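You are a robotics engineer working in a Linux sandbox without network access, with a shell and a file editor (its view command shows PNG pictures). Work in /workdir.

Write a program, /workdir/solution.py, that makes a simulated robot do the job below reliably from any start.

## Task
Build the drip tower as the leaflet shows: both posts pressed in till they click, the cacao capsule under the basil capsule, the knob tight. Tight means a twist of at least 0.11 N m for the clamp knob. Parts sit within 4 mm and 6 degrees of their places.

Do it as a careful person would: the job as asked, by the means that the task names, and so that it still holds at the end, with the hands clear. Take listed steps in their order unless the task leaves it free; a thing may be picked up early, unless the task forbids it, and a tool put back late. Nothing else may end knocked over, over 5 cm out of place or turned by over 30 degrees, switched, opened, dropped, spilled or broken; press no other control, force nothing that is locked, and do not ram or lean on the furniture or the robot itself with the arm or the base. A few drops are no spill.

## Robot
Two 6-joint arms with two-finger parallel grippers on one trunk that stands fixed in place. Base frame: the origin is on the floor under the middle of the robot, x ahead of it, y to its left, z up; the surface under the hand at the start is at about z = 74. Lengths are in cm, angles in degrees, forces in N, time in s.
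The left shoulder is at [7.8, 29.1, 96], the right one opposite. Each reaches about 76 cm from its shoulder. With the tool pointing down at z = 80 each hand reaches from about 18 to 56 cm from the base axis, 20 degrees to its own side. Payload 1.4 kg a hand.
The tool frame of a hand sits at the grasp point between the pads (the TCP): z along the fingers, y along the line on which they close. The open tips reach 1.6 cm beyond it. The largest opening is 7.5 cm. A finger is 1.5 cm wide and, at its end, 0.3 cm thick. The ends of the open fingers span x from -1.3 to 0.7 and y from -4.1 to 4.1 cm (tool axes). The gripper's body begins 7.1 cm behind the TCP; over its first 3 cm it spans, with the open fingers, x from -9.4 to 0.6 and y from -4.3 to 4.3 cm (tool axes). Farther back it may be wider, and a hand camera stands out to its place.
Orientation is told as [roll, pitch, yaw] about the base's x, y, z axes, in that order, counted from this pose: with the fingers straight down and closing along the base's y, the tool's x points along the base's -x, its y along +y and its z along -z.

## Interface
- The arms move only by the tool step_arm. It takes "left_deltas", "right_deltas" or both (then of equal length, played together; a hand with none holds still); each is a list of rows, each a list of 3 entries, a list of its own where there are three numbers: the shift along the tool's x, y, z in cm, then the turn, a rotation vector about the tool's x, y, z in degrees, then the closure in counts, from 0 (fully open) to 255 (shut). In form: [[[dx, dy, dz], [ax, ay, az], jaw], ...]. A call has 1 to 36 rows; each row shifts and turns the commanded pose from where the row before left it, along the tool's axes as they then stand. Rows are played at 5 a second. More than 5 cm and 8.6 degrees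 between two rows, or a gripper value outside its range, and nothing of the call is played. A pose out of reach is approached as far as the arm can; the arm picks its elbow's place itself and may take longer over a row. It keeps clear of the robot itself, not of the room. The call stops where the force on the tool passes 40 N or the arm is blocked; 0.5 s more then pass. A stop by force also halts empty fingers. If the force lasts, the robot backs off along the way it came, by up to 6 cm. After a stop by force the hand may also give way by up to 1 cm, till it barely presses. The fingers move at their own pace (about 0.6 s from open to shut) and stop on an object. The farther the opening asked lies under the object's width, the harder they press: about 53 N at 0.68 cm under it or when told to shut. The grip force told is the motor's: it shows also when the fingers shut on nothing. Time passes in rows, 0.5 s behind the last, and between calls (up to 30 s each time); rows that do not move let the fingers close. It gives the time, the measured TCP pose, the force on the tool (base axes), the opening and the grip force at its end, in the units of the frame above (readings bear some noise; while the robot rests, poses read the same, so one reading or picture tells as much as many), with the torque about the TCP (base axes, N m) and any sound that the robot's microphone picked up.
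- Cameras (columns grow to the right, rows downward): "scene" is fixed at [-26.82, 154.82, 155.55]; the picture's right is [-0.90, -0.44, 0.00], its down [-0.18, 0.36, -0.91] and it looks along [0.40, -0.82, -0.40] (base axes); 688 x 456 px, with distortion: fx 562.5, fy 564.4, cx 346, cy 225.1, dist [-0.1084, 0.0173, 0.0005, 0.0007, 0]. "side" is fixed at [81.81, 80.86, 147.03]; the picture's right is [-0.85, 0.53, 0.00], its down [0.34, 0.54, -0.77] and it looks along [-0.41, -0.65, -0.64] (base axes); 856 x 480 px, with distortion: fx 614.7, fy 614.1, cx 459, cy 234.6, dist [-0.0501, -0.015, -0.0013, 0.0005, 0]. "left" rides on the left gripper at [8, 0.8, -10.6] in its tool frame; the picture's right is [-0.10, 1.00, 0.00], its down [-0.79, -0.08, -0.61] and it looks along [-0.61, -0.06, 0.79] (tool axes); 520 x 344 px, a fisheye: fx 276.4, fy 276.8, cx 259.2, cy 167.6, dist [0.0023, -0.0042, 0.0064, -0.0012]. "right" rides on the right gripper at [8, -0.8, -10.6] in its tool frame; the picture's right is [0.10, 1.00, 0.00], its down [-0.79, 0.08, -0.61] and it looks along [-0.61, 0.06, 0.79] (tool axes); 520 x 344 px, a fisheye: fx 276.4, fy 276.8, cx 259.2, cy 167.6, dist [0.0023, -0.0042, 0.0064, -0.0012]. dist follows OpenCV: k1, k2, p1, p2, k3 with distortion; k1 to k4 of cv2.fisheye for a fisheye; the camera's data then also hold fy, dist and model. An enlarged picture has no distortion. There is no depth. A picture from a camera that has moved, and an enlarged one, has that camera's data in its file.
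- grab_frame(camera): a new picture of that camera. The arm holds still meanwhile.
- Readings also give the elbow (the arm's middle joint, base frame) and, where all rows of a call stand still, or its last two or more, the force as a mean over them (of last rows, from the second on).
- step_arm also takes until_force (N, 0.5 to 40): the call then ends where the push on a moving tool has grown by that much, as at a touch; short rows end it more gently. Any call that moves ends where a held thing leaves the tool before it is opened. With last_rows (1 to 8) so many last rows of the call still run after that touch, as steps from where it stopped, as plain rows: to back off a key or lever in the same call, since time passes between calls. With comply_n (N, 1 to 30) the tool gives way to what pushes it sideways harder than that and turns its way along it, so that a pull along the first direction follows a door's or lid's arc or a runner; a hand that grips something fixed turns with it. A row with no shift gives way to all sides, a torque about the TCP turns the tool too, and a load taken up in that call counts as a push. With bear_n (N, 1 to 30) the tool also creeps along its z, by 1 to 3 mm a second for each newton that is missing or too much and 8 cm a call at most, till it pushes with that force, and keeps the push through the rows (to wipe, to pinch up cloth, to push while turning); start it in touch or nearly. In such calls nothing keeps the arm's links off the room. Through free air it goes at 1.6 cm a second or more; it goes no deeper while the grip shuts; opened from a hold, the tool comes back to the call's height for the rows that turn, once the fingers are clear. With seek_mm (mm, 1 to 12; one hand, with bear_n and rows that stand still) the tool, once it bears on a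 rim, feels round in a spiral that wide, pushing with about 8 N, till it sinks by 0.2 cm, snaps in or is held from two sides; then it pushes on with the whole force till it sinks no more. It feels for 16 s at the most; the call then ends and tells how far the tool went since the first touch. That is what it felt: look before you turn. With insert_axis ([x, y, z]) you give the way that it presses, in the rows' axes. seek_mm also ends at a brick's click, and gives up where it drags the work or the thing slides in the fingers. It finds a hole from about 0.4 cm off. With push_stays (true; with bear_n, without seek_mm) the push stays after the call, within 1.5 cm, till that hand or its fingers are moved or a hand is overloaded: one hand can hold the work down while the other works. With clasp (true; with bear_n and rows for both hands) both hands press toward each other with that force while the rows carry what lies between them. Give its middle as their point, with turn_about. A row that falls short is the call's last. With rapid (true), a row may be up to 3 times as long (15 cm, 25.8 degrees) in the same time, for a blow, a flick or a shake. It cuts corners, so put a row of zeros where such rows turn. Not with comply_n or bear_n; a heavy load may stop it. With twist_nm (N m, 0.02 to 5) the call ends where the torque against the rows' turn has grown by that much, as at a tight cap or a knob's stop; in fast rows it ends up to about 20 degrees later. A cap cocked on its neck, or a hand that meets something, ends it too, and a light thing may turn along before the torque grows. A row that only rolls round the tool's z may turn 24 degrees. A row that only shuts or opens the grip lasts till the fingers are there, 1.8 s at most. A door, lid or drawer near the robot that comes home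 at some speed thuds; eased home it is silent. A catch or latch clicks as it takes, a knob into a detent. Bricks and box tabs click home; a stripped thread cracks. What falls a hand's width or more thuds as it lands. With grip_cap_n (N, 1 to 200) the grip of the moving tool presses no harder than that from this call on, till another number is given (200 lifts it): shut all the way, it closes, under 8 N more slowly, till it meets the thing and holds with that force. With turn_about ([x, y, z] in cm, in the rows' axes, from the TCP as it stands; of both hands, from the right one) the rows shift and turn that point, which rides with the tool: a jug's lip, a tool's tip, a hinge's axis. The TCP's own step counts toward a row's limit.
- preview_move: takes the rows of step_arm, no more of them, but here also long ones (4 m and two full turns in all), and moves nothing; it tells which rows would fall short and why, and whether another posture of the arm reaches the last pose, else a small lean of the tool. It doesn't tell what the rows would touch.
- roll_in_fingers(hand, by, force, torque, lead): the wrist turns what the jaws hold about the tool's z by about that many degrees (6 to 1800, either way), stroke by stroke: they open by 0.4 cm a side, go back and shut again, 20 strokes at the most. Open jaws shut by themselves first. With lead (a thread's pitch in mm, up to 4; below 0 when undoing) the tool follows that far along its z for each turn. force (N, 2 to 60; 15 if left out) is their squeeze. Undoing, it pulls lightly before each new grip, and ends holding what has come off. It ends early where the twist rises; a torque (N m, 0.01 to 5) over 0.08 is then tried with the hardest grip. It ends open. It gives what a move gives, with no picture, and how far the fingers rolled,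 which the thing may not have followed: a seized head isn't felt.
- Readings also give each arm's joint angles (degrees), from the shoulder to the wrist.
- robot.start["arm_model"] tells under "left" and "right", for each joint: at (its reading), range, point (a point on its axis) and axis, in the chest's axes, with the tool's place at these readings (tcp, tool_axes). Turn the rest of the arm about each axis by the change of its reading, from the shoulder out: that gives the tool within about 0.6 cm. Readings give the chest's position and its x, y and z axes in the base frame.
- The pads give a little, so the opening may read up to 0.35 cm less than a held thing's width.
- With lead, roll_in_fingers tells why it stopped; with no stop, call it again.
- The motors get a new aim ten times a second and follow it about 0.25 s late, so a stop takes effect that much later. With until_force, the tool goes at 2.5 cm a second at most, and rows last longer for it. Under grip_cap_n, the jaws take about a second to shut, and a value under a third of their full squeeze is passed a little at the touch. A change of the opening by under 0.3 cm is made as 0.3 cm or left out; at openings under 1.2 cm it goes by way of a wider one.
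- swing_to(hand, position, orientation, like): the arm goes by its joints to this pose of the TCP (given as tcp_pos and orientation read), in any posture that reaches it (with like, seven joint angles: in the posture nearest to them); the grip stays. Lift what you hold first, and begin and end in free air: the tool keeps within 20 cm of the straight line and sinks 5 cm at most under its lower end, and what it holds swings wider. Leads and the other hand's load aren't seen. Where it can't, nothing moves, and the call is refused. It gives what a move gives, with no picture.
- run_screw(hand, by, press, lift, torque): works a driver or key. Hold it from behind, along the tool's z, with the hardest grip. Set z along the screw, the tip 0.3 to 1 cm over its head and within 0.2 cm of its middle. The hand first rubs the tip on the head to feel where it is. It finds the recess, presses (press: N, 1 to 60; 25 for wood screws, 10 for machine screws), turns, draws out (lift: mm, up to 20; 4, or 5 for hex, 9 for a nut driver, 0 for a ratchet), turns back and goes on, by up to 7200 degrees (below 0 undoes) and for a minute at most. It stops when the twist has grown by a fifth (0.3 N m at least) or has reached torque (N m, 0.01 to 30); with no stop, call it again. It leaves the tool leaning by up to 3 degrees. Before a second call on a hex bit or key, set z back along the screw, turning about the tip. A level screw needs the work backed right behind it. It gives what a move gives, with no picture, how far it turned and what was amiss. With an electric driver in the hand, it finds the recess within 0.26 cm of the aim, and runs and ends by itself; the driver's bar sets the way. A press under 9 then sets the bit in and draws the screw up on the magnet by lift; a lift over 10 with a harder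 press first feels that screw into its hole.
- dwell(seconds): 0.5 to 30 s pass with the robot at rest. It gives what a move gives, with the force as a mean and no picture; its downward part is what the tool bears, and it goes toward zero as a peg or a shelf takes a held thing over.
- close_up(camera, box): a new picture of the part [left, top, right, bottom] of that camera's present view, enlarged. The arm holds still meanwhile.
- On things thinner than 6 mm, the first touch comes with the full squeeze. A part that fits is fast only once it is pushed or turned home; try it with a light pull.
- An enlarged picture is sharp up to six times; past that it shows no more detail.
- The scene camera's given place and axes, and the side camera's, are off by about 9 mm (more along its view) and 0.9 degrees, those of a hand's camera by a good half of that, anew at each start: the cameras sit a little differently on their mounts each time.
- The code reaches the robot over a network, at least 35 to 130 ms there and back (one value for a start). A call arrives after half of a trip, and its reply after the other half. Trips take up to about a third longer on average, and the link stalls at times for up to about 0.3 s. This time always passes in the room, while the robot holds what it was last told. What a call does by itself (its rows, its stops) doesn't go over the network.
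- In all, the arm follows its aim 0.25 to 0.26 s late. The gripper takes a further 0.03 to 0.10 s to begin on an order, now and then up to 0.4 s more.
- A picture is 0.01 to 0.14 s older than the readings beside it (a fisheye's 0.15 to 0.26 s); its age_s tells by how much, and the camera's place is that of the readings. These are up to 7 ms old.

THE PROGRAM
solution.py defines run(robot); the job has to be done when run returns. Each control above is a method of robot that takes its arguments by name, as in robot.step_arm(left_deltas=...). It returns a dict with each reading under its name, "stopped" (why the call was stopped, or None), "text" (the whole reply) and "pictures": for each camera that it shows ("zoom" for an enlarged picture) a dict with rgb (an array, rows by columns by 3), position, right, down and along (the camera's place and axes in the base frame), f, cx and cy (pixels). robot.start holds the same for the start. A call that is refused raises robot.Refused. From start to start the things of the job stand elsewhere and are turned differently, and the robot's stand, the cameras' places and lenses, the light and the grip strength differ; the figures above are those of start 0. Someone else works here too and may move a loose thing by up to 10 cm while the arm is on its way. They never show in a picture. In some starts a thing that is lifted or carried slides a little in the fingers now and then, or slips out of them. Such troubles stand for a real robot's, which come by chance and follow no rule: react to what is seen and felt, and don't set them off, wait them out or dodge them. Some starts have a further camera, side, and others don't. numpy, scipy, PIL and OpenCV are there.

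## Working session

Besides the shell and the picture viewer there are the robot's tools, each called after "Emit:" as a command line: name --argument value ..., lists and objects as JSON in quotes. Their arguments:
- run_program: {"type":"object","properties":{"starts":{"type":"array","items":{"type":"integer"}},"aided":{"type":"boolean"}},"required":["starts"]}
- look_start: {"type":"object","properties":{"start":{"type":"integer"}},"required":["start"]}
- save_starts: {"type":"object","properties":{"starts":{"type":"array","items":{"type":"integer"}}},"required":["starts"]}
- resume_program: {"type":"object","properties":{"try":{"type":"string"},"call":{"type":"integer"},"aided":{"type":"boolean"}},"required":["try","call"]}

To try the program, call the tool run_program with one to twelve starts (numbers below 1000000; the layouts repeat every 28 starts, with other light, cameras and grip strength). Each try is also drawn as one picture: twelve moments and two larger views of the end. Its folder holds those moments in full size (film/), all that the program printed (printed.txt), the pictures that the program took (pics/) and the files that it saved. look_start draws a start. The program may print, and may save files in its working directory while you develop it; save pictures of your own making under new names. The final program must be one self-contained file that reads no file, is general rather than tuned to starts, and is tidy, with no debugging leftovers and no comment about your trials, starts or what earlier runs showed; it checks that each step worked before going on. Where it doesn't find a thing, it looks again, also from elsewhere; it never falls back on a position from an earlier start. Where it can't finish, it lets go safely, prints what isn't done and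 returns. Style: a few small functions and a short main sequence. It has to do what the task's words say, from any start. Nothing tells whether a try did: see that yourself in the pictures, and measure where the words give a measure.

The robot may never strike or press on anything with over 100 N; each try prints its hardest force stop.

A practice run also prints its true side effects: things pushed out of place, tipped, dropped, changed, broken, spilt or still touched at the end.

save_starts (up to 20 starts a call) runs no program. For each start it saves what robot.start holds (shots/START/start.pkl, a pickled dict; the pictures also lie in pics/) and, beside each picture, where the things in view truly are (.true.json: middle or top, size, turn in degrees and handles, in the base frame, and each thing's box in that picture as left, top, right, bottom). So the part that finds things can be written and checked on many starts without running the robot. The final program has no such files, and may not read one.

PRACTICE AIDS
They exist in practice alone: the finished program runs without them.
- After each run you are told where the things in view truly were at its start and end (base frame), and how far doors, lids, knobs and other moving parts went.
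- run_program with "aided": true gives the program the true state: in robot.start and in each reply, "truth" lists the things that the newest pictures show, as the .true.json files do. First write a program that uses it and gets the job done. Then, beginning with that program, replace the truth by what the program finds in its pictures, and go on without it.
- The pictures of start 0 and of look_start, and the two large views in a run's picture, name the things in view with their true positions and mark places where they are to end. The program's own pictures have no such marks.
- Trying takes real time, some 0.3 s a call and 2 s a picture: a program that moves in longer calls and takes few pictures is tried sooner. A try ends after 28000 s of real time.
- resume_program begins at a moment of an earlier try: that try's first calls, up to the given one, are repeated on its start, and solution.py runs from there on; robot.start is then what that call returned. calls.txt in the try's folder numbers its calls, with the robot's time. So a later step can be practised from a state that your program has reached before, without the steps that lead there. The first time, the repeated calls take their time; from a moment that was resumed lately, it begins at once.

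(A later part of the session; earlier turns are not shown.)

```bash
cd /workdir; cat src/f_scene.py src/g_arm.py
```

```text
# ---------------------------------------------------------------- the scene: what is where, and what is in the way

TRUNK = Shape().solid(corners(26, 88, 79, 3.5), corners(26, 88, 86, 3.5)).solid(corners(18, 70, 86, 2), corners(18, 70, 100, 2))
CAMERA_BOOM = Shape().solid(corners(3, 3.6, -10.4, 8.3), corners(3, 3.6, -13.6, 8.3)).solid(
    corners(7, 1.4, -11.6, 3.5), corners(7, 1.4, -13, 3.5))
LIMBS = [Shape().solid(ring(3.8, -3, count=8), ring(3.8, length + 3, count=8)) for length in (UPPER_ARM, FOREARM)]
FOREARM_BALLS = np.array([[0, 0, z, 4.2] for z in np.linspace(3, FOREARM, 5)])
SEEN = .55


class View:
    """A picture from one arm's camera, with the postures of both arms at that moment."""

    def __init__(self, arm, picture, arms):
        self.arm, self.picture, self.postures = arm, picture, [(a, a.q, a.width) for a in arms]
        self.q, self.width = arm.q, arm.width

    @property
    def camera(self):
        return self.arm.frames(self.q)[6] @ self.arm.mount.T

    @cached_property
    def free(self):
        """A mask of the pixels that neither the hand nor the picture's border spoils."""
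        mask = self.picture.mask(gripper_shape(round(self.width, 1)).solids[:-1], inv(self.arm.mount.T))
        mask[int(self.picture.pixels(np.array([0, .5, 1]))[Y]):] = 0
        return mask

    def __enter__(self):
        self.now = [(arm, arm.q, arm.width) for arm, _, _ in self.postures]
        self.restore(self.postures)

    def __exit__(self, *_):
        self.restore(self.now)

    @staticmethod
    def restore(postures):
        for arm, q, arm.width in postures:
            arm.set_joints(q)


class Scene:
    def __init__(self):
        self.belief, self.arms, self.at_rest = Belief(), [], True
        self.built, self.tried, self.clicked, self.lost = [], [], False, None
        self.things = {name: Thing(self.belief, name, shape) for name, shape in SHAPES.items()}

    def __getitem__(self, name):
        return self.things[name]

    def note(self, reply, at_rest):
        self.at_rest, self.clicked = at_rest, self.clicked or bool(re.search('heard:.*(snap|click)', reply['text']))
        for arm in self.arms:
            arm.read(reply)

    def forget(self, thing):
        thing.put(thing.pose, np.zeros(6))
        thing.known, self.lost = False, thing

    def known(self, but=()):
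        return [thing for thing in self.things.values() if thing.known and thing not in but]

    def loose(self, but=()):
        """The parts that lie on the table by themselves."""
        return [thing for thing in self.known([*but, *self.built]) if not thing.holder and thing.name != BASE
                and thing.name not in RACKED and apply(thing.pose, thing.shape.skin)[:, Z].min() < TABLE + .3]

    @staticmethod
    def arm_shapes(arm):
        frames = arm.frames(arm.q)
        return [(gripper_shape(round(arm.width, 1)), arm.pose), (CAMERA_BOOM, arm.pose), *zip(LIMBS, frames[1:3])]

    def screens(self, arm, but=()):
        """All that may hide something from the arm's camera, with poses from that camera."""
        back = inv(arm.camera)
        screens = [(thing.shape, back @ thing.pose, .04) for thing in self.known(but)]
        for other in self.arms:
            shapes = self.arm_shapes(other)
            screens += [(shape, back @ T, .12) for shape, T in (shapes[:1] if other is arm else shapes)]
        return screens

    def furniture(self, but=()):
        """The things that no hand holds, and the robot's trunk, as shapes with poses."""
        return [(thing.shape, thing.pose) for thing in self.known(but) if not thing.holder] + [(TRUNK, np.eye(4))]

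    def obstacles(self, arm):
        """All that the arm must keep clear of."""
        load = [(thing.shape, thing.pose) for thing in self.known() if thing.holder is arm.other]
        return self.furniture() + self.arm_shapes(arm.other) + load

    def relative(self, arm, thing):
        """The thing's pose from the arm's camera, and the slopes of its error."""
        return inv(arm.camera) @ thing.pose, adjoint(inv(thing.pose)) @ (thing.slopes() - arm.camera_slopes())

    def fit(self, arm, picture, thing):
        T, J = self.relative(arm, thing)
        clear = [thing, self[GLASS]] if thing.name in CAPSULES else [thing]
        return Fit(picture, thing.shape, T, J @ self.belief.cov @ J.T, self.screens(arm, clear))

    def absorb(self, arm, thing, fit):
        def residual():
            T, J = self.relative(arm, thing)
            return between(T, fit.T) + fit.remainder(), J
        self.belief.update(residual, fit.noise())

    def watch(self, arm, picture, things):
        """Corrects the estimate by those of the things that show where they are expected. Returns their fits."""
        fits = {}
        for thing in things:
            fits[thing] = fit = self.fit(arm, picture, thing)
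            if fit.score > SEEN:
                self.absorb(arm, thing, fit)
        return fits

    def watch_fingers(self, arm, picture):
        """Corrects the camera's place on the hand by the fingers' outline."""
        def relative():
            return inv(arm.mount.T), self.belief.slopes((arm.mount, -adjoint(arm.mount.T)))

        def residual():
            T, J = relative()
            return between(T, fit.T) + fit.remainder(), J
        T, J = relative()
        fit = Fit(picture, gripper_shape(arm.width), T, J @ self.belief.cov @ J.T, [], self_hiding=False)
        if fit.score > .7:
            self.belief.update(residual, fit.noise() + np.diag(spread(.04, .04, .15, .15) ** 2))
        return fit.score > .7


def clearance(balls, obstacles, table=True):
    """For each row of balls (middle and radius), the least distance to the obstacles; at most 4 cm."""
    points, radii = balls[..., :3].reshape(-1, 3), balls[..., 3].ravel()
    gaps = np.minimum(points[:, Z] - TABLE if table else np.inf, radii + 4)
    for shape, T in obstacles:
        middle, radius = shape.bounds
        near = np.flatnonzero(np.square(points - apply(T, middle)).sum(1) < np.square(radius + gaps))
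        if len(near):
            local = apply(inv(T), points[near])
            gaps[near] = np.min([gaps[near]] + [solid.distance(local) for solid in shape.solids], 0)
    return (gaps - radii).reshape(balls.shape[:-1]).min(-1)


def carry(T, balls):
    """The balls moved to each of the poses T."""
    points = apply(T, balls[:, :3])
    return np.concatenate([points, np.broadcast_to(balls[:, 3:], points.shape[:-1] + (1,))], -1)


def as_balls(points):
    return np.c_[points, np.zeros(len(points))]


# ---------------------------------------------------------------- moving an arm

TRAVEL = np.array([.8, .8, .6, .45, .35, .22])        # cm of the hand's travel per degree of each joint
STIFFNESS = np.array([157, 157, 157, 23, 17.5, 17.5])  # N cm per degree
SLACK = np.array([.5, .9, .9, 1, 1, 1])               # degrees that surely overcome a joint's friction
ROW_UNITS = np.repeat([1, 1 / DEG], 3)
FULL_OPENING = 7.5


class Stopped(Trouble):
    """The robot has ended a move early."""


def extent(moves):
    """The size of twists in cm, with two degrees counting as one cm."""
    return np.maximum(norm(moves[..., :3], axis=-1), norm(moves[..., 3:], axis=-1) / DEG / 2)


def eased(length):
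    """Fractions of a move that starts and ends gently and has steps of at most 1 / length."""
    u = np.linspace(0, 1, 1 + int(np.ceil(1.3 * length + 1e-6)))[1:]
    return u - .3 * np.sin(2 * np.pi * u) / (2 * np.pi)


class Arm(ArmModel):
    def __init__(self, robot, scene, name):
        super().__init__(scene.belief, 1 if name == 'left' else -1)
        self.robot, self.scene, self.name, self.opening = robot, scene, name, FULL_OPENING
        self.random = np.random.default_rng(0)
        scene.arms.append(self)
        self.read(robot.start)
        self.lens = as_picture(robot.start['pictures'][name])
        self.start_afresh()

    def start_afresh(self):
        """At the start and after a stop, the commanded pose is the measured one."""
        self.command, self.sent, self.bias = self.q, links(self.side, self.q)[6], np.zeros(6)

    @property
    def other(self):
        return next(arm for arm in self.scene.arms if arm is not self)

    @property
    def held(self):
        return next((thing for thing in self.scene.known() if thing.holder is self), None)

    @property
    def home(self):
        return shift(30, 47 * self.side, 102) @ pointing(30 * self.side, 20)

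    def read(self, reply):
        R = Rotation.from_euler('xyz', reply[self.name + '_orientation'], degrees=True).as_matrix()
        self.read_pose(pose(R, reply[self.name + '_tcp_pos']) @ pointing(0, 0))
        self.width, self.squeeze = reply[self.name + '_gripper_width'], reply[self.name + '_finger_force']

    def read_pose(self, T):
        q = solve_joints(self.side, inv(shoulder(self.side)) @ T)
        if np.isfinite(q).all():
            self.set_joints(q)

    def row_to(self, q):
        """The robot rounds rows to hundredths; each row makes up for what those before it have lost."""
        row = (between(self.sent, links(self.side, q)[6]) * ROW_UNITS).round(2)
        self.command, self.sent = q, self.sent @ twist(row / ROW_UNITS)
        return [row[:3].tolist(), row[3:].tolist(), round(255 * (1 - self.opening / FULL_OPENING))]

    def play(self, path, **options):
        """Sends the joint readings of path as rows."""
        for first in range(0, len(path), 36):
            before = self.command, self.sent
            try:
                reply = self.robot.step_arm(**{self.name + '_deltas': [*map(self.row_to, path[first:first + 36])]}, **options)
            except self.robot.Refused as refusal:
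                self.command, self.sent = before
                raise Trouble(str(refusal)) from refusal
            self.scene.note(reply, at_rest=False)
            if reply['stopped']:
                self.start_afresh()
                raise Stopped(reply['stopped'])

    def by_joints(self, a, b, step):
        """A path from posture a to posture b on which the tool makes about step cm a row."""
        tools = links(self.side, np.linspace(a, b, 9))[:, 6]
        return a + np.outer(eased(8 * extent(between(tools[:-1], tools[1:])).max() / step), b - a)

    def slide(self, T, step=1.0, load=0):
        """Moves the tool straight to T, about step cm a row; load is added to the joints' aim."""
        start = self.tool_at(self.command)
        move = between(start, self.tool_at(self.reach(T) + self.bias + load))
        self.play(self.reach(np.array([start @ twist(u * move) for u in eased(extent(move) / step)])))

    def reach(self, T):
        q = self.joints_for(T)
        if np.min(joint_room(q)) < 0:
            raise Trouble(f'the {self.name} arm cannot reach that far')
        return q

    def aim(self, T, step=1.0):
        """Slides to T through free air, and learns how far friction and weight hold the joints back on such a way."""
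        self.slide(T, step)
        self.bias = self.bias + self.reach(T) - self.q

    def drop_to(self, T, tip):
        """Comes down to T from a little higher till the tip is in place. Each time, the joints run and lag alike."""
        goal = self.reach(T)
        away = self.reach(shift(z=1.2) @ T) - goal
        for gain in (1, .7, .5, .5):
            far = goal + self.bias + np.where(away < -.05, -1, 1) * np.maximum(np.abs(away), SLACK)
            self.play(np.vstack([self.by_joints(self.command, far, 1), far, self.by_joints(far, goal + self.bias, .4)]))
            self.bias = self.bias + gain * (goal - self.q)
            if norm((apply(self.pose, tip) - apply(T, tip)) * [1, 1, .3]) < .07:
                return

    def wiggle(self, centre, radius, yaw):
        """Circles and twists round the present aim, so that a part that has caught at centre slips in."""
        u = np.linspace(0, 1, 25)[1:]
        swell = np.sin(np.pi * u).clip(0) ** .5
        x, y = radius * swell * [np.cos(5 * np.pi * u), np.sin(5 * np.pi * u)]
        moves = shift(*centre) @ shift(x, y) @ turn(Z, yaw * swell * np.sin(8 * np.pi * u)) @ shift(*-centre)
        self.play(self.command + self.reach(moves @ self.pose) - self.reach(self.pose))

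    def load(self, point, force, torque=(0, 0, 0), q=None):
        """How far the joints give, in degrees, when the hand exerts a force (N) at the point and a torque (N cm)."""
        points, axes = joint_lines(self.side, self.frames(self.q if q is None else q))
        return (np.cross(axes, point - points) @ force + axes @ torque) / STIFFNESS

    def relax(self):
        """Takes back all push."""
        self.bias = np.zeros(6)
        self.slide(self.pose)

    def set_opening(self, opening, **options):
        self.opening = opening
        self.play(np.array([self.command] * 2), **options)

    def grip(self, force):
        """Shuts the fingers gently, then presses with this force."""
        for cap in sorted({min(force, 20), force}):
            self.set_opening(0, grip_cap_n=cap)

    def balls(self, q, width):
        frames = self.frames(q)
        return np.concatenate([carry(frames[..., 6, :, :], gripper_balls(width)),
                               carry(frames[..., 2, :, :], FOREARM_BALLS)], -2)

    def room(self, q, obstacles):
        """The clearance of the arm and its load at the postures q."""
        widths = {round(self.width, 1)} | (set() if self.held else {self.opening})
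        balls = [self.balls(q, width) for width in widths]
        if self.held:
            balls.append(carry(self.tool_at(q) @ self.held.T, as_balls(self.held.shape.skin)))
        return clearance(np.concatenate(balls, -2), obstacles)

    def route(self, goal, margin):
        """Corners of a way to the posture goal that keeps a margin, except close to its ends."""
        obstacles, ends = self.scene.obstacles(self), np.array([self.q, goal])
        moves = [(shift(z=up), back) for up in (3, 8, 15, 24) for back in (0, 5, 13)]
        tools = [lift @ shift(*-back * outward) @ T for T in self.tool_at(ends) for lift, back in moves
                 for outward in [np.r_[(T - self.root.T)[:2, 3] / norm((T - self.root.T)[:2, 3]), 0]]]
        near = self.joints_for(np.array(tools + [self.home]))
        near = near[joint_room(near) > 2]
        mixed = self.random.dirichlet(np.full(len(near), .05), 40) @ near + self.random.normal(0, 9, (40, 6))
        vias = np.vstack([near, mixed[joint_room(mixed) > 2]])
        nodes = np.vstack([ends, vias[self.room(vias, obstacles) > margin]])
        costs = norm((nodes[:, None] - nodes) * TRAVEL, axis=2) + 3
        tight, checked = self.room(ends, obstacles), set()
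        while True:
            total, previous = dijkstra(costs, indices=1, return_predecessors=True)
            if not np.isfinite(total[0]):
                return None
            way = [0]
            while way[-1] != 1:
                way.append(previous[way[-1]])
            for a, b in set(zip(way, way[1:])) - checked:
                q = np.linspace(nodes[a], nodes[b], int(costs[a, b] / 1.2))
                need = np.min(tight - .15 + .08 * margin * norm((q[:, None] - ends) * TRAVEL, axis=2), 1)
                if (self.room(q, obstacles) < np.minimum(need, margin)).any():
                    costs[a, b] = costs[b, a] = np.inf
                    break
                checked.add((a, b))
            else:
                return nodes[way[1:]]

    def travel(self, T):
        """Moves the tool to T round all that is known."""
        goal = self.reach(T)
        for margin in (3, 2, 1.2):
            way = self.route(goal, margin)
            if way is not None:
                self.bias = np.zeros(6)
                return self.play(np.vstack([self.by_joints(a, b, 3.5) for a, b in zip([self.command, *way], way)]))
        raise Trouble(f'there is no free way for the {self.name} arm')

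    def park(self):
        if extent(between(self.pose, self.home)) > 3:
            self.travel(self.home)

    def rest(self, seconds):
        self.scene.note(self.robot.dwell(seconds=seconds), at_rest=True)

    def snap(self, box=None):
        """A view from the hand's camera, of all it sees or enlarged from a box."""
        if not self.scene.at_rest:
            self.rest(.5)
        reply = (self.robot.grab_frame(camera=self.name) if box is None else
                 self.robot.close_up(camera=self.name, box=[int(b) for b in box]))
        data = next(iter(reply['pictures'].values()))
        axes = Rotation.from_matrix(np.c_[data['right'], data['down'], data['along']]).as_matrix()
        self.read_pose(pose(axes, data['position']) @ inv(camera_mount(self.side)))
        return View(self, as_picture(data), self.scene.arms)
```

```bash
cd /workdir; cat src/h_find.py src/i_look.py
```

```text
# ---------------------------------------------------------------- finding the things

SURVEY = [  # swing from the shoulder (outward), distance from it, height, the tool's turn beyond the swing, its tilt
    (28, 26, 96, 10, -4), (-5, 23, 94, -25, -10), (-45, 28, 96, 15, -3), (-48, 40, 100, 25, 8), (-30, 47, 100, -15, 18),
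    (-22, 36, 101, 0, 14), (-8, 46, 99, 22, 15), (8, 36, 100, -15, 12), (20, 44, 100, -5, 16)]
UPPER_HALVES = (30, 0, 280, 230), (240, 0, 490, 230)
WHOLE_TABLE = (16, -64), (88, 72)
USUAL_SCORE = {FLASK: .76, GLASS: .82, RESERVOIR: .8, LID: .88, SPREADER: .9, KNOB: .9}
TINTS = {  # a ring on the part, and the range of its tint there, beyond the table's
    CACAO: (ring(1.3, 2.1), (.15, -1), (2, 2)), BASIL: (ring(1.3, 2.1), (-2, .3), (-.1, 2)),
    RESERVOIR: (ring(3.1, 3.2), (-1, .3), (2, 2))}


class TopView:
    """What several views show of level planes over a region of the table, with the known things left out."""
    CELL, BORDER = .2, 120

    def __init__(self, views, region, known=()):
        self.origin = np.array(region[0], float)
        self.cells = (np.subtract(region[1], region[0]) / self.CELL / 8).astype(int) * 8
        self.sources, self.fields = [], {}
        for view in views:
            masks = [view.picture.mask(thing.shape.solids, inv(view.camera) @ thing.pose) for thing in known]
            self.sources.append((view.picture, view.camera, np.min([view.free] + masks, 0)))

    def place(self, row, column):
        return self.origin + self.CELL * np.array([row, column])

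    def planes(self, height):
        """For each view, the plane at this height as an image (rows along x), and how much each cell counts."""
        grid = np.moveaxis(np.mgrid[3.5:self.cells[0]:8, 3.5:self.cells[1]:8], 0, -1) * self.CELL + self.origin
        points = np.dstack([grid, np.full(grid.shape[:2], TABLE + height)])
        for picture, camera, free in self.sources:
            seen = apply(inv(camera), points)
            maps = np.dstack([picture.pixels(seen), 1 / (1 + (norm(seen, axis=2) / 40) ** 6)]).astype(np.float32)
            u, v, weight = cv2.split(cv2.resize(maps, tuple(self.cells[::-1])))
            yield cv2.remap(picture.smooth, u, v, cv2.INTER_LINEAR), weight * cv2.remap(free, u, v, cv2.INTER_NEAREST)

    def field(self, height):
        """The two layers of the views' mean edge field in the plane at this height, with an empty border."""
        if height not in self.fields:
            total, weights = 0, .05
            for image, weight in self.planes(height):
                total, weights = total + edge_field(image) * weight[..., None], weights + weight
            field = cv2.GaussianBlur(total / weights[..., None], (0, 0), .8)
            self.fields[height] = [np.pad(layer, self.BORDER) for layer in cv2.split(field)]
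        return self.fields[height]

    def candidates(self, shape, count):
        """The poses on the table at which an upright shape's level edges show best."""
        level = np.abs(shape.directions[:, Z]) < .01
        yaws, stride = (np.arange(0, 360, 5), 2) if shape.symmetry < 4 else ([0], 1)
        points, directions, scores = shape.points[level][::stride], shape.directions[level][::stride], []
        for yaw in yaws:
            spots, tangents, score = apply(turn(Z, yaw), points), apply(turn(Z, yaw), directions), 0
            starts = np.round(spots[:, :2] / self.CELL).astype(int) + self.BORDER
            for (i, j), z, (a, b) in zip(starts, spots[:, Z], doubled(tangents)):
                window = np.s_[i:i + self.cells[0]:stride, j:j + self.cells[1]:stride]
                score = score + a * self.field(round(z * 4) / 4)[0][window] - b * self.field(round(z * 4) / 4)[1][window]
            scores.append(score)
        which = np.argmax(scores, 0)
        return [shift(*self.place(stride * i, stride * j), TABLE) @ turn(Z, yaws[which[i, j]])
                for i, j in peaks(np.max(scores, 0), 11, count)]

    def busy_spots(self, count):
        """The places with the most edges, not counting long straight lines."""
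        total, weights = 0, .05
        for image, weight in self.planes(2):
            field = edge_field(image, 3) * weight[..., None]
            lines = norm(cv2.GaussianBlur(field, (0, 0), 30), axis=2)
            total = total + cv2.GaussianBlur(norm(field, axis=2), (0, 0), 10) - 2 * lines
            weights = weights + cv2.blur(weight, (31, 31))
        return [self.place(i, j) for i, j in peaks(total / weights, 31, count)]


def peaks(image, size, count):
    rows, columns = np.nonzero(image == cv2.dilate(image, np.ones((size, size), np.uint8)))
    order = np.argsort(-image[rows, columns])[:count]
    return zip(rows[order], columns[order])


def survey(arm, stray):
    """Views of the arm's side of the table: from each free place a whole picture and two enlarged ones."""
    views = []
    for swing, distance, height, extra, tilt in SURVEY + stray * arm.random.uniform(-1, 1, np.shape(SURVEY)) * [12, 4, 3, 15, 6]:
        place = shoulder(arm.side) @ turn(Z, swing * arm.side) @ shift(distance, 0, height - 96)
        T = place @ pointing(extra * arm.side, tilt)
        if joint_room(arm.joints_for(T)) > 3 and arm.room(arm.joints_for(T), arm.scene.obstacles(arm)) > 3:
            with suppress(Trouble):
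                arm.travel(T)
                views += [arm.snap(box) for box in (None, *UPPER_HALVES)]
    arm.park()
    return views


def survey_all(scene, stray=0):
    for arm in scene.arms:
        arm.opening = FULL_OPENING
        arm.park()
    return [view for arm in scene.arms for view in survey(arm, stray)]


def wood_patches(view):
    """Poses for the base where a view shows a red-brown patch of about its size."""
    top = TopView([view], WHOLE_TABLE)
    image, weight = next(top.planes(2.95))
    tint = np.log(image[..., 0] + 5) - np.log(image[..., 2] + 5)
    for level in np.percentile(tint[weight > .1], 35) + [.2, .35, .5]:
        wood = cv2.morphologyEx(((tint > level) & (weight > .02)).astype(np.uint8), cv2.MORPH_OPEN, np.ones((13, 13)))
        for contour in cv2.findContours(wood, cv2.RETR_EXTERNAL, cv2.CHAIN_APPROX_SIMPLE)[0]:
            middle, sides, angle = cv2.minAreaRect(contour[..., ::-1].copy())
            short, long = np.sort(sides) * top.CELL
            if 8 < short < 16 and 14 < long < 27:
                for yaw in np.array([0, 180]) + angle + 90 * (sides[0] < sides[1]):
                    yield shift(*top.place(*middle), TABLE) @ turn(Z, yaw)


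def find_base(scene, views):
    """Looks for the base with one arm that is not calibrated yet."""
    base, fits = scene[BASE], []
    for view in views:
        for T in wood_patches(view):
            with view:
                guess, prior = inv(view.arm.camera) @ T, np.diag(spread(1.2, 2, 4, 4) ** 2)
                fit = Fit(view.picture, base.shape, guess, prior, scene.screens(view.arm, [base]))
            if fit.score > .65 and fit.count > 100 and (not base.known or abs(wrap(heading(T) - heading(base.T))) < 45):
                fits.append((fit.score ** 3 * fit.count, fit, view, T))
    if fits:
        _, fit, view, T = max(fits, key=lambda entry: entry[0])
        with view:
            if not base.known:
                base.put(T, spread(20, 0, 0, 30))
            scene.absorb(view.arm, base, fit)


def review(scene, views, things):
    """Corrects the estimate by the things in each of the views. Returns the things' mean score."""
    fits = []
    for view in views:
        with view:
            fits += scene.watch(view.arm, view.picture, things).values()
    return mean_score(fits)


def mean_score(fits):
    return sum(fit.score * fit.count for fit in fits) / (1 + sum(fit.count for fit in fits if fit.count >= 10))


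def tints(picture, pixels):
    """How much more red than green, and green than blue, the pixels are."""
    return -np.diff(np.log(picture.sample(pixels[None])[0] + 8), axis=1)


def table_tint(views):
    points = np.moveaxis(np.mgrid[30:60:2, -45:55:2, TABLE:TABLE + 1], 0, -1).reshape(-1, 3)
    samples = []
    for view in views:
        pixels = view.picture.pixels(apply(inv(view.camera), points))
        samples.append(tints(view.picture, pixels)[view.picture.shows(pixels) & (pixels[:, Y] < 120)])
    return np.median(np.vstack(samples), 0)


def right_colour(views, thing):
    patch, low, high = TINTS.get(thing.name, (ring(1, 0), -9, 9))
    points = apply(thing.pose, patch)
    tint = np.array([tints(v.picture, v.picture.pixels(apply(inv(v.camera), points))) - v.arm.grey for v in views])
    return ((tint > low) & (tint < high)).all(2).mean() > .2 or lean(thing.pose) > 45


def best_views(views, shape, T, count):
    """The views that show a shape at T largest and with little of it behind the fingers."""
    worth = []
    for view in views:
        points = apply(inv(view.camera) @ T, shape.skin)
        pixels = view.picture.pixels(points)
        column, row = pixels[view.picture.shows(pixels)].astype(int).T
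        worth.append((view.free[row, column].sum() / len(points)) ** 2 * view.picture.focal[0] ** .5 / norm(points[0]))
    return [views[i] for i in np.argsort(worth)[::-1][:count] if worth[i] > .25 * max(worth)]


def suppose(scene, thing, T):
    """Takes a thing to rest on the table at about T; a rack with the parts still missing. Returns them all."""
    thing.put(T, spread(.3, .02, .2, 3) if lean(T) < 3 else spread(.4, .15, 3, 6))
    parts = [scene[name] for name in RACKED.get(thing.name, ()) if not scene[name].known]
    for part in parts:
        part.put(T @ RACKED[thing.name][part.name], spread(.1, .05, 1, 2), like=thing)
    return [thing] + parts


def judge(scene, views, thing, T):
    """How well the views together bear out that the thing is at about T; 1 is as well as usual."""
    views, usual = best_views(views, thing.shape, T, 4), USUAL_SCORE.get(thing.name, .95)
    if not views or overlaps(scene, thing, T):
        return 0
    with scene.belief.trial():
        group = suppose(scene, thing, T)
        if review(scene, views, group) < .7 * usual or not right_colour(views, thing):
            return 0
        return review(scene, views, group) / usual - .1 * (lean(T) > 170)


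def overlaps(scene, thing, T):
    others, middle = scene.known([thing]), apply(T, thing.shape.bounds[0])
    if any(norm((apply(other.pose, solid.middle) - middle)[:2]) < 2 for other in others for solid in other.shape.solids):
        return True
    return clearance(as_balls(apply(T, thing.shape.skin)), [(other.shape, other.pose) for other in others], False) < -.45


def accept_best(scene, views, guesses, least):
    """Of guesses (thing and pose), takes the convincing ones, best first."""
    scores = [judge(scene, views, thing, T) for thing, T in guesses]
    for i in np.argsort(scores)[::-1]:
        thing, T = guesses[i]
        if scores[i] > least and not thing.known and not overlaps(scene, thing, T):
            review(scene, best_views(views, thing.shape, T, 6), suppose(scene, thing, T))


def resting_poses(shape):
    """The ways in which a shape can rest on the table, with its middle over the origin."""
    hull = ConvexHull(shape.skin[:, ::2])
    faces = norm(np.diff(hull.points[hull.simplices], axis=1)[:, 0], axis=1)
    leans = np.degrees(np.arctan2(hull.equations[:, 0], -hull.equations[:, 1]))[faces > 1.2].round()
    for T in turn(Y, np.unique(np.abs(np.r_[0, leans]))):
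        T = shift(*-apply(T, shape.bounds[0])[:2], -apply(T, shape.skin)[:, Z].min()) @ T
        yield from turn(Z, np.arange(0, 360, 360 if abs(lean(T) - 90) > 85 and shape.symmetry > 4 else 15)) @ T


def spot_guesses(scene, views, thing, spots):
    """The poses in which the thing fits best near the spots."""
    fits = []
    for spot in spots:
        for view in best_views(views, thing.shape, shift(*spot, TABLE), 1):
            with scene.belief.trial(), view:
                for T in resting_poses(thing.shape):
                    thing.put(shift(*spot, TABLE) @ T, spread(1.2, .1, 2 * (lean(T) > 1), 7))
                    fit = scene.fit(view.arm, view.picture, thing)
                    fits.append((fit.score * (fit.count > 30) + .1 * (lean(T) < 1), view.arm.camera @ fit.T))
    return [(thing, T) for _, T in sorted(fits, key=lambda entry: -entry[0])[:12]]


def upright_guesses(top, things):
    return [(thing, T @ flip) for thing in things if not thing.known for T in top.candidates(thing.shape, 8)
            for flip in turn(Z, [0, 180][:1 + (thing.name == POST_RACK)])]


def find(scene, views, things, region):
    """Looks for the things in a region of the views: upright first, then fallen over."""
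    whole = [view for view in views if view.picture.fisheye is not None]
    for least in (.93, .87):
        accept_best(scene, views, upright_guesses(TopView(whole, region, scene.known()), things), least)
    for thing in things:
        if not thing.known:
            top = TopView(whole, region, scene.known())
            spots = top.busy_spots(int(top.cells.prod() ** .5 / 30))
            accept_best(scene, views, upright_guesses(top, [thing]) + spot_guesses(scene, views, thing, spots), .82)


def learn_scene(scene, views):
    """Calibrates both arms on the base, ties the frame of the room to it, and finds all other things."""
    for arm in scene.arms:
        own = [view for view in views if view.arm is arm and view.picture.fisheye is not None]
        for view in own[:2]:
            with view:
                scene.watch_fingers(arm, view.picture)
        find_base(scene, own)
        arm.grey = table_tint(own)
    if scene[BASE].known:
        review(scene, [view for view in views if view.picture.fisheye is not None] * 2, [scene[BASE]])
        scene.belief.update(lambda: (np.zeros(6), scene[BASE].slopes()), 1e-6 * np.eye(6))
        racked = [name for parts in RACKED.values() for name in parts]
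        find(scene, views, [t for t in scene.things.values() if not t.known and t.name not in racked], WHOLE_TABLE)
        review(scene, views, scene.known())


# ---------------------------------------------------------------- close looks

class Lost(Trouble):
    """A thing is not where it was seen last."""

    def __init__(self, thing):
        super().__init__(f'the {thing.name} is not where it was')
        self.thing = thing


def zoom(arm, point, radius):
    """A view enlarged to a ball round the point."""
    seen = apply(inv(arm.camera), point)
    centre = arm.lens.pixels(seen)
    half = np.clip(1.15 * radius / norm(seen) * arm.lens.focal[0], 55, 170)
    centre = centre.clip(half + 1, arm.lens.size - half - 1)
    return arm.snap(np.r_[centre - half, centre + half])


def look(arm, point, radius, first=()):
    """Corrects the estimate by a close look round the point, beginning with the things in first. Returns the fits."""
    scene, picture = arm.scene, zoom(arm, point, radius).picture
    near = [thing for thing in scene.known(first) if norm(thing.middle - point) < radius + thing.shape.bounds[1] + 3]
    fits = scene.watch(arm, picture, [*first, *near])
    if mean_score(fits.values()) < SEEN:
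        scene.belief.loosen(arm.wobble, 4 * arm.WOBBLE)
        fits = scene.watch(arm, picture, [*first, *near])
    return fits


def is_seen(thing, fit):
    return fit.score > .72 * USUAL_SCORE.get(thing.name, .95)


def viewpoint(arm, point, things, avoid=(), tilt=35):
    """A free pose from which the arm sees the things round the point, across the lines of sight in avoid."""
    scene = arm.scene
    azimuths, tilts, distances = (a.ravel() for a in np.meshgrid(np.arange(-150, 151, 10), np.arange(-5, 66, 10), (9, 13, 19)))
    tools = shift(*point) @ pointing(azimuths, tilts) @ shift(z=-distances)
    q, eyes = arm.joints_for(tools), apply(tools, arm.mount.T[None, :3, 3])[:, 0]
    sights = (point - eyes) / norm(point - eyes, axis=1, keepdims=True)
    costs = ((tilts - tilt) / 30) ** 2 + distances / 10 + norm((q - arm.q) * TRAVEL, axis=1) / 100
    costs += sum(3 * (sights @ line / norm(line)) ** 4 for line in avoid)
    usable = np.flatnonzero(joint_room(q) > 6)
    usable = usable[arm.room(q[usable], scene.obstacles(arm)) > 3]
    if not len(usable):
        raise Trouble(f'the {arm.name} arm finds no place to look from')
    usable = usable[np.argsort(costs[usable])[:40]]
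    screens = [(shape, T, -.05) for shape, T in scene.obstacles(arm)]
    for thing in things:
        points = apply(thing.pose, thing.shape.points)
        points = points[np.argsort(norm(points - point, axis=1))[:50]]
        costs[usable] += [4 * hidden(points, eye, screens).mean() for eye in eyes[usable]]
    return tools[usable[np.argmin(costs[usable])]]


def nearest_arm(scene, point):
    return min(scene.arms, key=lambda arm: bool(arm.held) * 100 + norm(arm.root.T[:2, 3] - point[:2]))


def views_round(arm, point, radius):
    """Whole and enlarged views of the table round a point, from three places."""
    views, sights, arm.opening = [], [], FULL_OPENING
    for _ in range(3):
        arm.travel(viewpoint(arm, point + [0, 0, 5], [], sights, tilt=10))
        views += [arm.snap(), zoom(arm, point, radius)]
        sights.append(point - arm.camera[:3, 3])
    return views


def check_neighbours(scene, views):
    """Forgets the loose things that no longer show where the views should show them."""
    for thing in scene.known(scene.built):
        clear = [v for v in best_views(views, thing.shape, thing.pose, 3) if norm(v.camera[:3, 3] - thing.middle) < 40]
        fits = []
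        for view in clear:
            with view:
                fits.append(scene.fit(view.arm, view.picture, thing))
        fits = [fit for fit in fits if fit.count > .3 * len(thing.shape.points)]
        if fits and not thing.holder and not any(is_seen(thing, fit) for fit in fits):
            thing.known = False


def search_views(scene, views, region):
    """Looks in a region of the views for all that is missing."""
    check_neighbours(scene, views)
    for rack, places in RACKED.items():
        guesses = [(scene[name], scene[rack].pose @ T) for name, T in places.items() if not scene[name].known]
        accept_best(scene, views, guesses if scene[rack].known else [], .85)
    find(scene, views, [thing for thing in scene.things.values() if not thing.known], region)


def search(scene, thing):
    """Finds a thing again: round its last place first, then all over the table."""
    point = np.r_[thing.middle[:2], TABLE + 2]
    if point[X] > 15:
        arm = nearest_arm(scene, point)
        arm.other.park()
        with suppress(Trouble):
            search_views(scene, views_round(arm, point, 12), (point[:2] - 15, point[:2] + 15))
    if not thing.known:
        search_views(scene, survey_all(scene, stray=1), WHOLE_TABLE)
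    if not thing.known:
        raise Trouble(f'the {thing.name} cannot be found')
```

```bash
cd /workdir; cat src/j_grasp.py src/k_handle.py src/l_base.py
```

```text
# ---------------------------------------------------------------- choosing grasps

def grip(z, width, x=0, azimuth=0, out=0):
    """How far down a part the fingertips go, and how wide it is there; its z stays in the hand's middle plane."""
    return shift(x, 0, z) @ turn(Z, azimuth) @ shift(y=out), width


def pinch(tilt):
    """The tool at a tilt, with the lowest point of its fingertips level with the origin."""
    return shift(z=.37 * np.abs(np.cos(tilt * DEG)) + .7 * np.abs(np.sin(tilt * DEG))) @ pointing(0, tilt) @ inv(PAD)


def arm_grips(neck):
    return [grip(.2, 1.7, neck, azimuth) for azimuth in (0, 180)] + [grip(.3, 3.1, 0, azimuth) for azimuth in (90, -90)]


def ring_grips(radius):
    return [grip(.2, .73, ARM_REACH, azimuth, out) for azimuth in range(0, 360, 20) for out in (radius, -radius)
            if out * np.sin(azimuth * DEG) < 2]


GRIPS = {  # the squeeze and the grips
    FLASK: (25, [grip(2.1, 5.7), grip(5.5, 3.1)]), FUNNEL: (20, [grip(2, 4.9)]), GLASS: (25, [grip(4.85, 5.14)]),
    RESERVOIR: (25, [grip(4.55, 5.72), grip(5.55, 5.72)]), FILTER: (25, [grip(5.8, .5)]), CACAO: (15, [grip(.95, 4.28)]),
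    BASIL: (15, [grip(.95, 4.28)]), SPREADER: (20, [grip(.75, 5.15)]), LID: (20, [grip(.75, 5.7)]),
    KNOB: (30, [grip(1.3, 3)]), NEEDLE: (20, [grip(6.8, 1.65)]), SMALL_ARM: (60, arm_grips(3.4)),
    LARGE_ARM: (60, arm_grips(3.2)), LONG_POST: (60, [grip(z, 2.7) for z in (6.4, 8.9, 11.4)]),
    SHORT_POST: (60, [grip(z, 2.7) for z in (5.4, 7.9)])}
ROUGH_GRIPS = {SMALL_ARM: ring_grips(3.1), LARGE_ARM: ring_grips(3.4)}  # good enough for a move on the table
TILTS = np.r_[-10:60:5, 60:121:10]
STAND_OFF = 7
Grasp = namedtuple('Grasp', 'cost arm T width')  # T is the tool's pose in the part's frame


def alike(shape):
    """The turns that leave a shape as it is."""
    return turn(Z, np.arange(shape.symmetry) * 360 / shape.symmetry)


def opening_for(width):
    return min(max(width + 1.7, 2.6), FULL_OPENING)


def grasp_costs(arm, thing, P, grasps, width, rise, obstacles):
    """How awkward it is to take or leave the thing at P with each of the grasps; inf where it can't be done.

    Once the thing is in the hand, less room is asked for.
    """
    tools, spare = P @ grasps, -.3 if thing.holder else .15
    q = arm.joints_for(np.array([tools, tools @ shift(z=-3), tools @ shift(z=-STAND_OFF), shift(z=rise) @ tools]))
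    room, costs = joint_room(q).min(0), np.full(grasps.shape[:-2], np.inf)
    usable = room > (.5 if thing.holder else 4)
    if usable.any():
        q = q[:, usable]
        balls = arm.balls(q, opening_for(width))
        gaps = clearance(balls, obstacles, False).min(0)
        if not thing.holder:
            gaps = np.minimum(gaps, 2 * clearance(balls[:3], [(thing.shape, P)], False).min(0))
        over_table = balls[0, ..., Z] - balls[0, ..., 3] - TABLE - .7 * (balls[0, ..., 3] > 0)
        free = (gaps > spare) & (over_table.min(-1) > spare - .1)
        costs[usable] = np.where(free, .5 / np.maximum(gaps, .1) + 12 / room[usable] + ((q[0, :, 4] - 90) / 50) ** 2
                                 + (q[0, :, 5] / 100) ** 2 + ((180 - lean(tools[usable]) - 15) / 35) ** 2, np.inf)
    return costs


def rise_from(scene, thing, P):
    """How far the thing has to be lifted from P to come free."""
    heights = np.arange(2, 13)
    free = clearance(carry(shift(z=heights) @ P, as_balls(thing.shape.skin)), scene.furniture([thing])) > 1
    return heights[free.argmax()]


def ways_to_take(scene, thing, grips, obstacles, P=None):
    """The best grasp for each arm, grip and tilt by which the thing can be taken. Those tried before rank lower."""
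    P = thing.pose if P is None else P
    ways, rise = [], rise_from(scene, thing, P)
    tilts = TILTS if lean(P) < 20 else np.r_[TILTS, -TILTS[TILTS > 10]]
    for arm, (place, width) in itertools.product(scene.arms, grips):
        grasps = alike(thing.shape) @ place @ pinch(tilts[:, None])
        costs = grasp_costs(arm, thing, P, grasps, width, rise, obstacles)
        for T in scene.tried:
            costs += 3 * (norm((P @ grasps - T) * [1, 1, 1, .2], axis=(2, 3)) < .6)
        ways += [Grasp(row.min(), arm, T[row.argmin()], width) for row, T in zip(costs, grasps) if row.min() < np.inf]
    return sorted(ways, key=lambda way: way.cost)


def plan_transfer(scene, thing, ways, P, rise):
    """Of the ways to take the thing, the best one by which it can also be left at P, coming from rise above."""
    best, obstacles = Grasp(np.inf, None, None, 0), scene.furniture([thing])
    for way in ways:
        if way.cost < best.cost:
            cost = way.cost + grasp_costs(way.arm, thing, P, alike(thing.shape) @ way.T, way.width, rise, obstacles).min()
            best = min(best, way._replace(cost=cost), key=lambda plan: plan.cost)
    return best if best.arm else None


def best_turn(arm, thing, P, rise):
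    """Of the turns that leave the held thing as it is, the one that suits the hand best at P."""
    turns = alike(thing.shape)
    costs = grasp_costs(arm, thing, P, turns @ inv(thing.T), arm.width, rise, arm.scene.furniture())
    if not np.isfinite(costs).any():
        raise Trouble(f'the {thing.name} cannot be set down as it is held')
    return turns[costs.argmin()]


def rest_places(scene, thing, keep_out):
    """Poses on free parts of the table, best first: near, roomy, upright, and turned the way the tower needs."""
    spots = shift(*np.mgrid[34:53:3, -44:47:3].reshape(2, -1), TABLE)
    ways = [(abs(yaw) / 15, turn(Z, 180 + yaw)) for yaw in (range(-135, 136, 15) if thing.shape.symmetry == 1 else [0])]
    if thing.holder:
        ways += [(30, pointing(azimuth, 10) @ thing.T) for azimuth in (-40, 0, 40)]
    elif lean(thing.pose) > 10:
        level = turn(Z, -np.degrees(np.arctan2(thing.pose[Y, Z], thing.pose[X, Z]))) @ thing.pose
        ways += [(6 + abs(yaw) / 15, turn(Z, yaw) @ level) for yaw in range(-90, 91, 30)]
    places = []
    for cost, way in ways:
        poses = spots @ shift(*-apply(way, thing.shape.bounds[0])[:2], -apply(way, thing.shape.skin)[:, Z].min()) @ way
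        balls = carry(poses, np.c_[thing.shape.skin, np.full(len(thing.shape.skin), 2)])
        gaps = 2 + clearance(balls, scene.furniture([thing]) + keep_out, False)
        radii = np.min([norm(spots[:, :2, 3] - arm.root.T[:2, 3], axis=1) for arm in scene.arms], 0)
        costs = cost + 12 / np.maximum(gaps, .1) + norm(spots[:, :3, 3] - thing.middle, axis=1) / 15 + np.abs(radii - 38) / 8
        costs += 20 * (balls[..., X].min(1) < 29)
        places += [(costs[i], poses[i]) for i in np.argsort(costs)[:25] if gaps[i] > 2]
    return [P for _, P in sorted(places, key=lambda place: place[0])]


# ---------------------------------------------------------------- taking and leaving a part

SLIP = spread(.15, .15, 2, 2)


def sight(arm, thing, sigma):
    """A close look at a thing that may have moved by about sigma."""
    radius = thing.shape.bounds[1] + 1.5
    thing.shake(sigma)
    if not is_seen(thing, look(arm, thing.middle, radius, [thing])[thing]):
        thing.shake(4 * sigma)
        if not is_seen(thing, look(arm, thing.middle, radius + 2, [thing])[thing]):
            raise Lost(thing)


def reach_for(thing, grasp):
    """Brings the open fingers round the thing."""
    arm = grasp.arm
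    arm.scene.tried.append(thing.pose @ grasp.T)
    arm.other.park()
    arm.opening = opening_for(grasp.width)
    arm.travel(thing.pose @ grasp.T @ shift(z=-STAND_OFF))
    sight(arm, thing, spread(.15, .02, .3, 2) if lean(thing.pose) < 4 else SLIP)
    arm.aim(thing.pose @ grasp.T @ shift(z=-2.5), 1.5)
    sight(arm, thing, spread(.03, .01, .1, .3))
    arm.aim(thing.pose @ grasp.T @ shift(z=-.9), .6)
    arm.slide(thing.pose @ grasp.T, .4)


def close_on(thing, grasp, force):
    grasp.arm.grip(force)
    if not -.5 < grasp.arm.width - grasp.width < .35:
        raise Lost(thing)


def take(thing, grasp):
    """Picks the thing up and lifts it free."""
    arm = grasp.arm
    reach_for(thing, grasp)
    close_on(thing, grasp, GRIPS[thing.name][0])
    thing.origin, arm.scene.clicked = thing.pose, False
    thing.put(thing.pose, spread(.1, .05, 1, 1.5), like=thing, holder=arm)
    lift_free(arm)
    sight(arm, thing, SLIP / 2)


def lift_free(arm):
    arm.slide(shift(z=rise_from(arm.scene, arm.held, arm.held.pose)) @ arm.pose, .7)


def let_go(arm, width):
    """Opens the hand and draws it back."""
    arm.relax()
    if thing := arm.held:
        thing.put(thing.pose, spread(.06, .06, .7, .7), like=thing)
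    arm.set_opening(opening_for(width))
    ways = arm.pose @ shift(z=-np.arange(0, STAND_OFF + 1))
    arm.slide(ways[np.minimum.accumulate(joint_room(arm.joints_for(ways)) > 1).sum() - 1])


def lower(arm, P, up, most, least=3):
    """Lowers the held thing along up till it bears on P with the least force. Returns how far above P it stays.

    Where it sticks on the way, it is wiggled, and pressed with the most force at most.
    """
    thing, force, step = arm.held, 0, .4

    def height():
        return (thing.pose - P)[:3, 3] @ up
    while force <= most and height() > -.6 and (height() > .25 or force < least):
        before = height()
        arm.slide(shift(*(before - step) * up) @ P @ inv(thing.T), .3, arm.load(P[:3, 3], -force * up))
        if force > 2 and before - height() < step / 2:
            arm.wiggle(thing.pose[:3, 3], .3 + force / 30, 3 * (thing.shape.symmetry < 24))
        stuck = before - height() < step / 2
        force, step = (force + 1.5, .3) if stuck else (max(force - 1.5, 0), np.clip(height(), .3, min(step + .1, 1)))
    return height()


def put_down(arm, P):
    """Sets the held thing down at P."""
    thing, rise = arm.held, rise_from(arm.scene, arm.held, P)
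    P = P @ best_turn(arm, thing, P, rise + 1)
    arm.travel(shift(z=rise + 1) @ P @ inv(thing.T))
    with suppress(Lost):
        sight(arm, thing, SLIP)
    arm.aim(shift(z=rise - 1.2) @ P @ inv(thing.T), .6)
    lower(arm, P, np.array([0, 0, 1]), 3)
    let_go(arm, arm.width)
    sight(arm, thing, SLIP)


def put_back(arm):
    """Sets the held thing down where it came from, or else on a free place."""
    scene, thing = arm.scene, arm.held
    arm.relax()
    with suppress(Trouble):
        lift_free(arm)
    arm.other.park()
    for P in [thing.origin] + rest_places(scene, thing, []):
        if plan_transfer(scene, thing, [Grasp(0, arm, inv(thing.T), arm.width)], P, rise_from(scene, thing, P) + 1):
            return put_down(arm, P)
    raise Trouble(f'there is no place for the {thing.name}')


def clear_hands(scene):
    """After a move that has failed, gets both hands empty and clear."""
    for arm in scene.arms:
        arm.rest(1)
        if arm.held and arm.width < .25:
            scene.forget(arm.held)
        if arm.held:
            put_back(arm)
        elif not arm.opening or arm.room(arm.q, scene.furniture()) < 1:
            let_go(arm, arm.width)


def set_aside(scene, thing, keep_out=()):
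    """Moves a loose thing to a free and handy place on the table, or else a neighbour that is in the way."""
    grips = GRIPS[thing.name][1] + ROUGH_GRIPS.get(thing.name, [])
    ways = ways_to_take(scene, thing, grips, scene.furniture([thing]))
    for P in rest_places(scene, thing, list(keep_out))[:200] if ways else ():
        if grasp := plan_transfer(scene, thing, ways, P, 3):
            take(thing, grasp)
            return put_down(grasp.arm, P)
    for other in sorted(scene.loose([thing]), key=lambda other: norm(other.middle - thing.middle))[:3]:
        if len(ways_to_take(scene, thing, grips, scene.furniture([thing, other]))) > len(ways):
            return set_aside(scene, other, [*keep_out, (Shape().solid(ring(9, -5), ring(9, 5)), shift(*thing.middle))])
    if apply(thing.pose, thing.shape.skin)[:, Z].max() > TABLE + 3.5:
        raise Trouble(f'the {thing.name} cannot be taken from where it is')
    pull_nearer(scene, thing, grips)


# ---------------------------------------------------------------- drawing the base into the reach of both arms

BASE_GOAL = np.array([39, -4, 180])
BASE_METRIC = np.array([1, 1, 9 * DEG])  # weighs x, y and yaw as friction does
BASE_WALL = 2.8                          # between the recess and a long side
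BASE_HOLDS = np.array([shift(RECESS_X, y, 2.4 + .3 * np.sin(tilt * DEG)) @ pointing(azimuth, tilt) @ shift(-.4, 0, -1.45)
                       for y in (4.4, -4.4) for azimuth in (0, 180) for tilt in range(0, 41, 5)])


def flat_pose(place):
    return shift(place[..., 0], place[..., 1], TABLE) @ turn(Z, place[..., 2])


def flat_place(thing):
    return np.r_[thing.pose[:2, 3], heading(thing.pose) % 360]


def base_gaps(places, thing):
    """How near the base comes to the thing at each of its places (x, y, yaw)."""
    points = apply(thing.pose, thing.shape.skin)
    local = apply(inv(flat_pose(places)), points[points[:, Z] < TABLE + 8][::2])
    return norm((np.abs(local[..., :2]) - [10, 5.8]).clip(0), axis=-1).min(-1)


def plan_drag(scene):
    """A way for the base (rows of x, y, yaw) that passes the racks, and the loose things that are in that way."""
    base, random = scene[BASE], np.random.default_rng(0)
    start = flat_place(base)
    offsets = random.uniform(-1, 1, (1500, 3)) * [2.5, 4, 12]
    goals = BASE_GOAL + offsets
    vias = start + (goals - start) * random.uniform(-.2, 1.2, (1500, 3)).clip(0, 1) + random.normal(0, 1, (1500, 3)) * [3, 5, 0]
    vias[:, 0] = vias[:, 0].clip(34, max(start[0], 45))
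    ways = np.concatenate([np.linspace(start, vias, 10, False), np.linspace(vias, goals, 10)]).swapaxes(0, 1)
    costs = norm(np.diff(ways, axis=1) * [1, 1, .2], axis=2).sum(1) / 25 + norm(offsets / [2.5, 4, 12], axis=1) / 2
    blocks = {}
    for thing in scene.known([base]):
        gaps = base_gaps(ways, thing)
        need = np.minimum(np.linspace(gaps[0, 0] - .3, gaps[0, 0] + 6, 20), np.r_[[2] * 19, 3])
        blocks[thing] = (gaps < need).any(1)
        costs += blocks[thing] * (100 if thing not in scene.loose() else 2 if thing.name == RESERVOIR else 1)
    best = costs.argmin()
    if costs[best] > 100:
        raise Trouble('there is no free way for the base')
    return ways[best], [thing for thing in blocks if blocks[thing][best]]


def fine(way):
    """The way in steps of at most 1 cm."""
    along = np.r_[0, norm(np.diff(way, axis=0) * BASE_METRIC, axis=1).cumsum()]
    return np.array([np.interp(np.linspace(0, along[-1], int(along[-1]) + 2), along, c) for c in way.T]).T


def plan_stroke(scene, way):
    """The arm, and its pose in the base's frame, that can follow most of the way; and for how many steps."""
    plans, tools = [], flat_pose(way)[:, None] @ BASE_HOLDS
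    for arm in scene.arms:
        q = arm.joints_for(np.concatenate([tools[:1] @ shift(z=-5), tools]))
        usable = np.minimum.accumulate(joint_room(q) > 10)
        usable[usable] = clearance(arm.balls(q[usable], 4.5), scene.furniture([scene[BASE]])) > 1
        counts = np.minimum.accumulate(usable).sum(0) - 1
        worth = np.minimum(counts, 25) / (1 + ((170 - lean(BASE_HOLDS)) / 25) ** 2 + 10 / joint_room(q[1]).clip(1))
        worth *= counts >= min(4, len(way))
        plans.append((worth.max(), arm, BASE_HOLDS[worth.argmax()], counts[worth.argmax()]))
    worth, *plan = max(plans, key=lambda plan: plan[0])
    return plan if worth > 0 else None


def draw_along(arm, base, way):
    """Draws the held base along the way, a centimetre at a time, with no more force than it takes."""
    force = 6
    for _ in range(len(way) + 12):
        place = flat_place(base)
        move = way[min(norm((way - place) * BASE_METRIC, axis=1).argmin() + 3, len(way) - 1)] - place
        length = norm(move * BASE_METRIC)
        if length < 1 or force > 26 or abs(arm.width - BASE_WALL) > .6:
            return
        x, y, torque = force * move / length * BASE_METRIC ** 2 / [1, 1, DEG]
        load = arm.load(base.middle, (x, y, 0), (0, 0, torque)) + arm.load(arm.pose[:3, 3], (0, 0, -2))
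        arm.slide(flat_pose(place + move / length) @ inv(base.T), load=load)
        force += np.clip(2.5 - 2.5 * norm((flat_place(base) - place) * BASE_METRIC), -2, 2)


def drag(arm, base, hold, way):
    """Pinches the base by the wall of its recess and draws it along the way."""
    arm.other.park()
    arm.opening = opening_for(BASE_WALL)
    arm.travel(base.pose @ hold @ shift(z=-5))
    sight(arm, base, spread(.15, 0, 0, 1))
    arm.aim(shift(z=1.2) @ base.pose @ hold)
    arm.slide(shift(z=-.3) @ base.pose @ hold, .3)
    arm.grip(60)
    base.put(base.pose, spread(.1, 0, 0, 1), like=base, holder=arm)
    with suppress(Trouble):
        arm.relax()
        draw_along(arm, base, way)
        arm.relax()
    base.put(flat_pose(flat_place(base)), spread(.7, 0, 0, 5))
    let_go(arm, BASE_WALL)
    sight(arm, base, spread(.3, 0, 0, 2))


def base_is_near(scene):
    return (np.abs(flat_place(scene[BASE]) - BASE_GOAL) < [4, 6, 17]).all()


def bring_base_nearer(scene):
    """One move toward having the base in place: a thing out of its way, or a stroke."""
    way, blockers = plan_drag(scene)
    if blockers:
        swept = [(SHAPES[BASE], T) for T in flat_pose(way[::-2])]
        return set_aside(scene, min(blockers, key=lambda thing: thing.middle[X]), swept)
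    way = fine(way)
    if plan := plan_stroke(scene, way):
        arm, hold, count = plan
        drag(arm, scene[BASE], hold, way[:count])
    else:
        pull_nearer(scene, scene[BASE], [])
```

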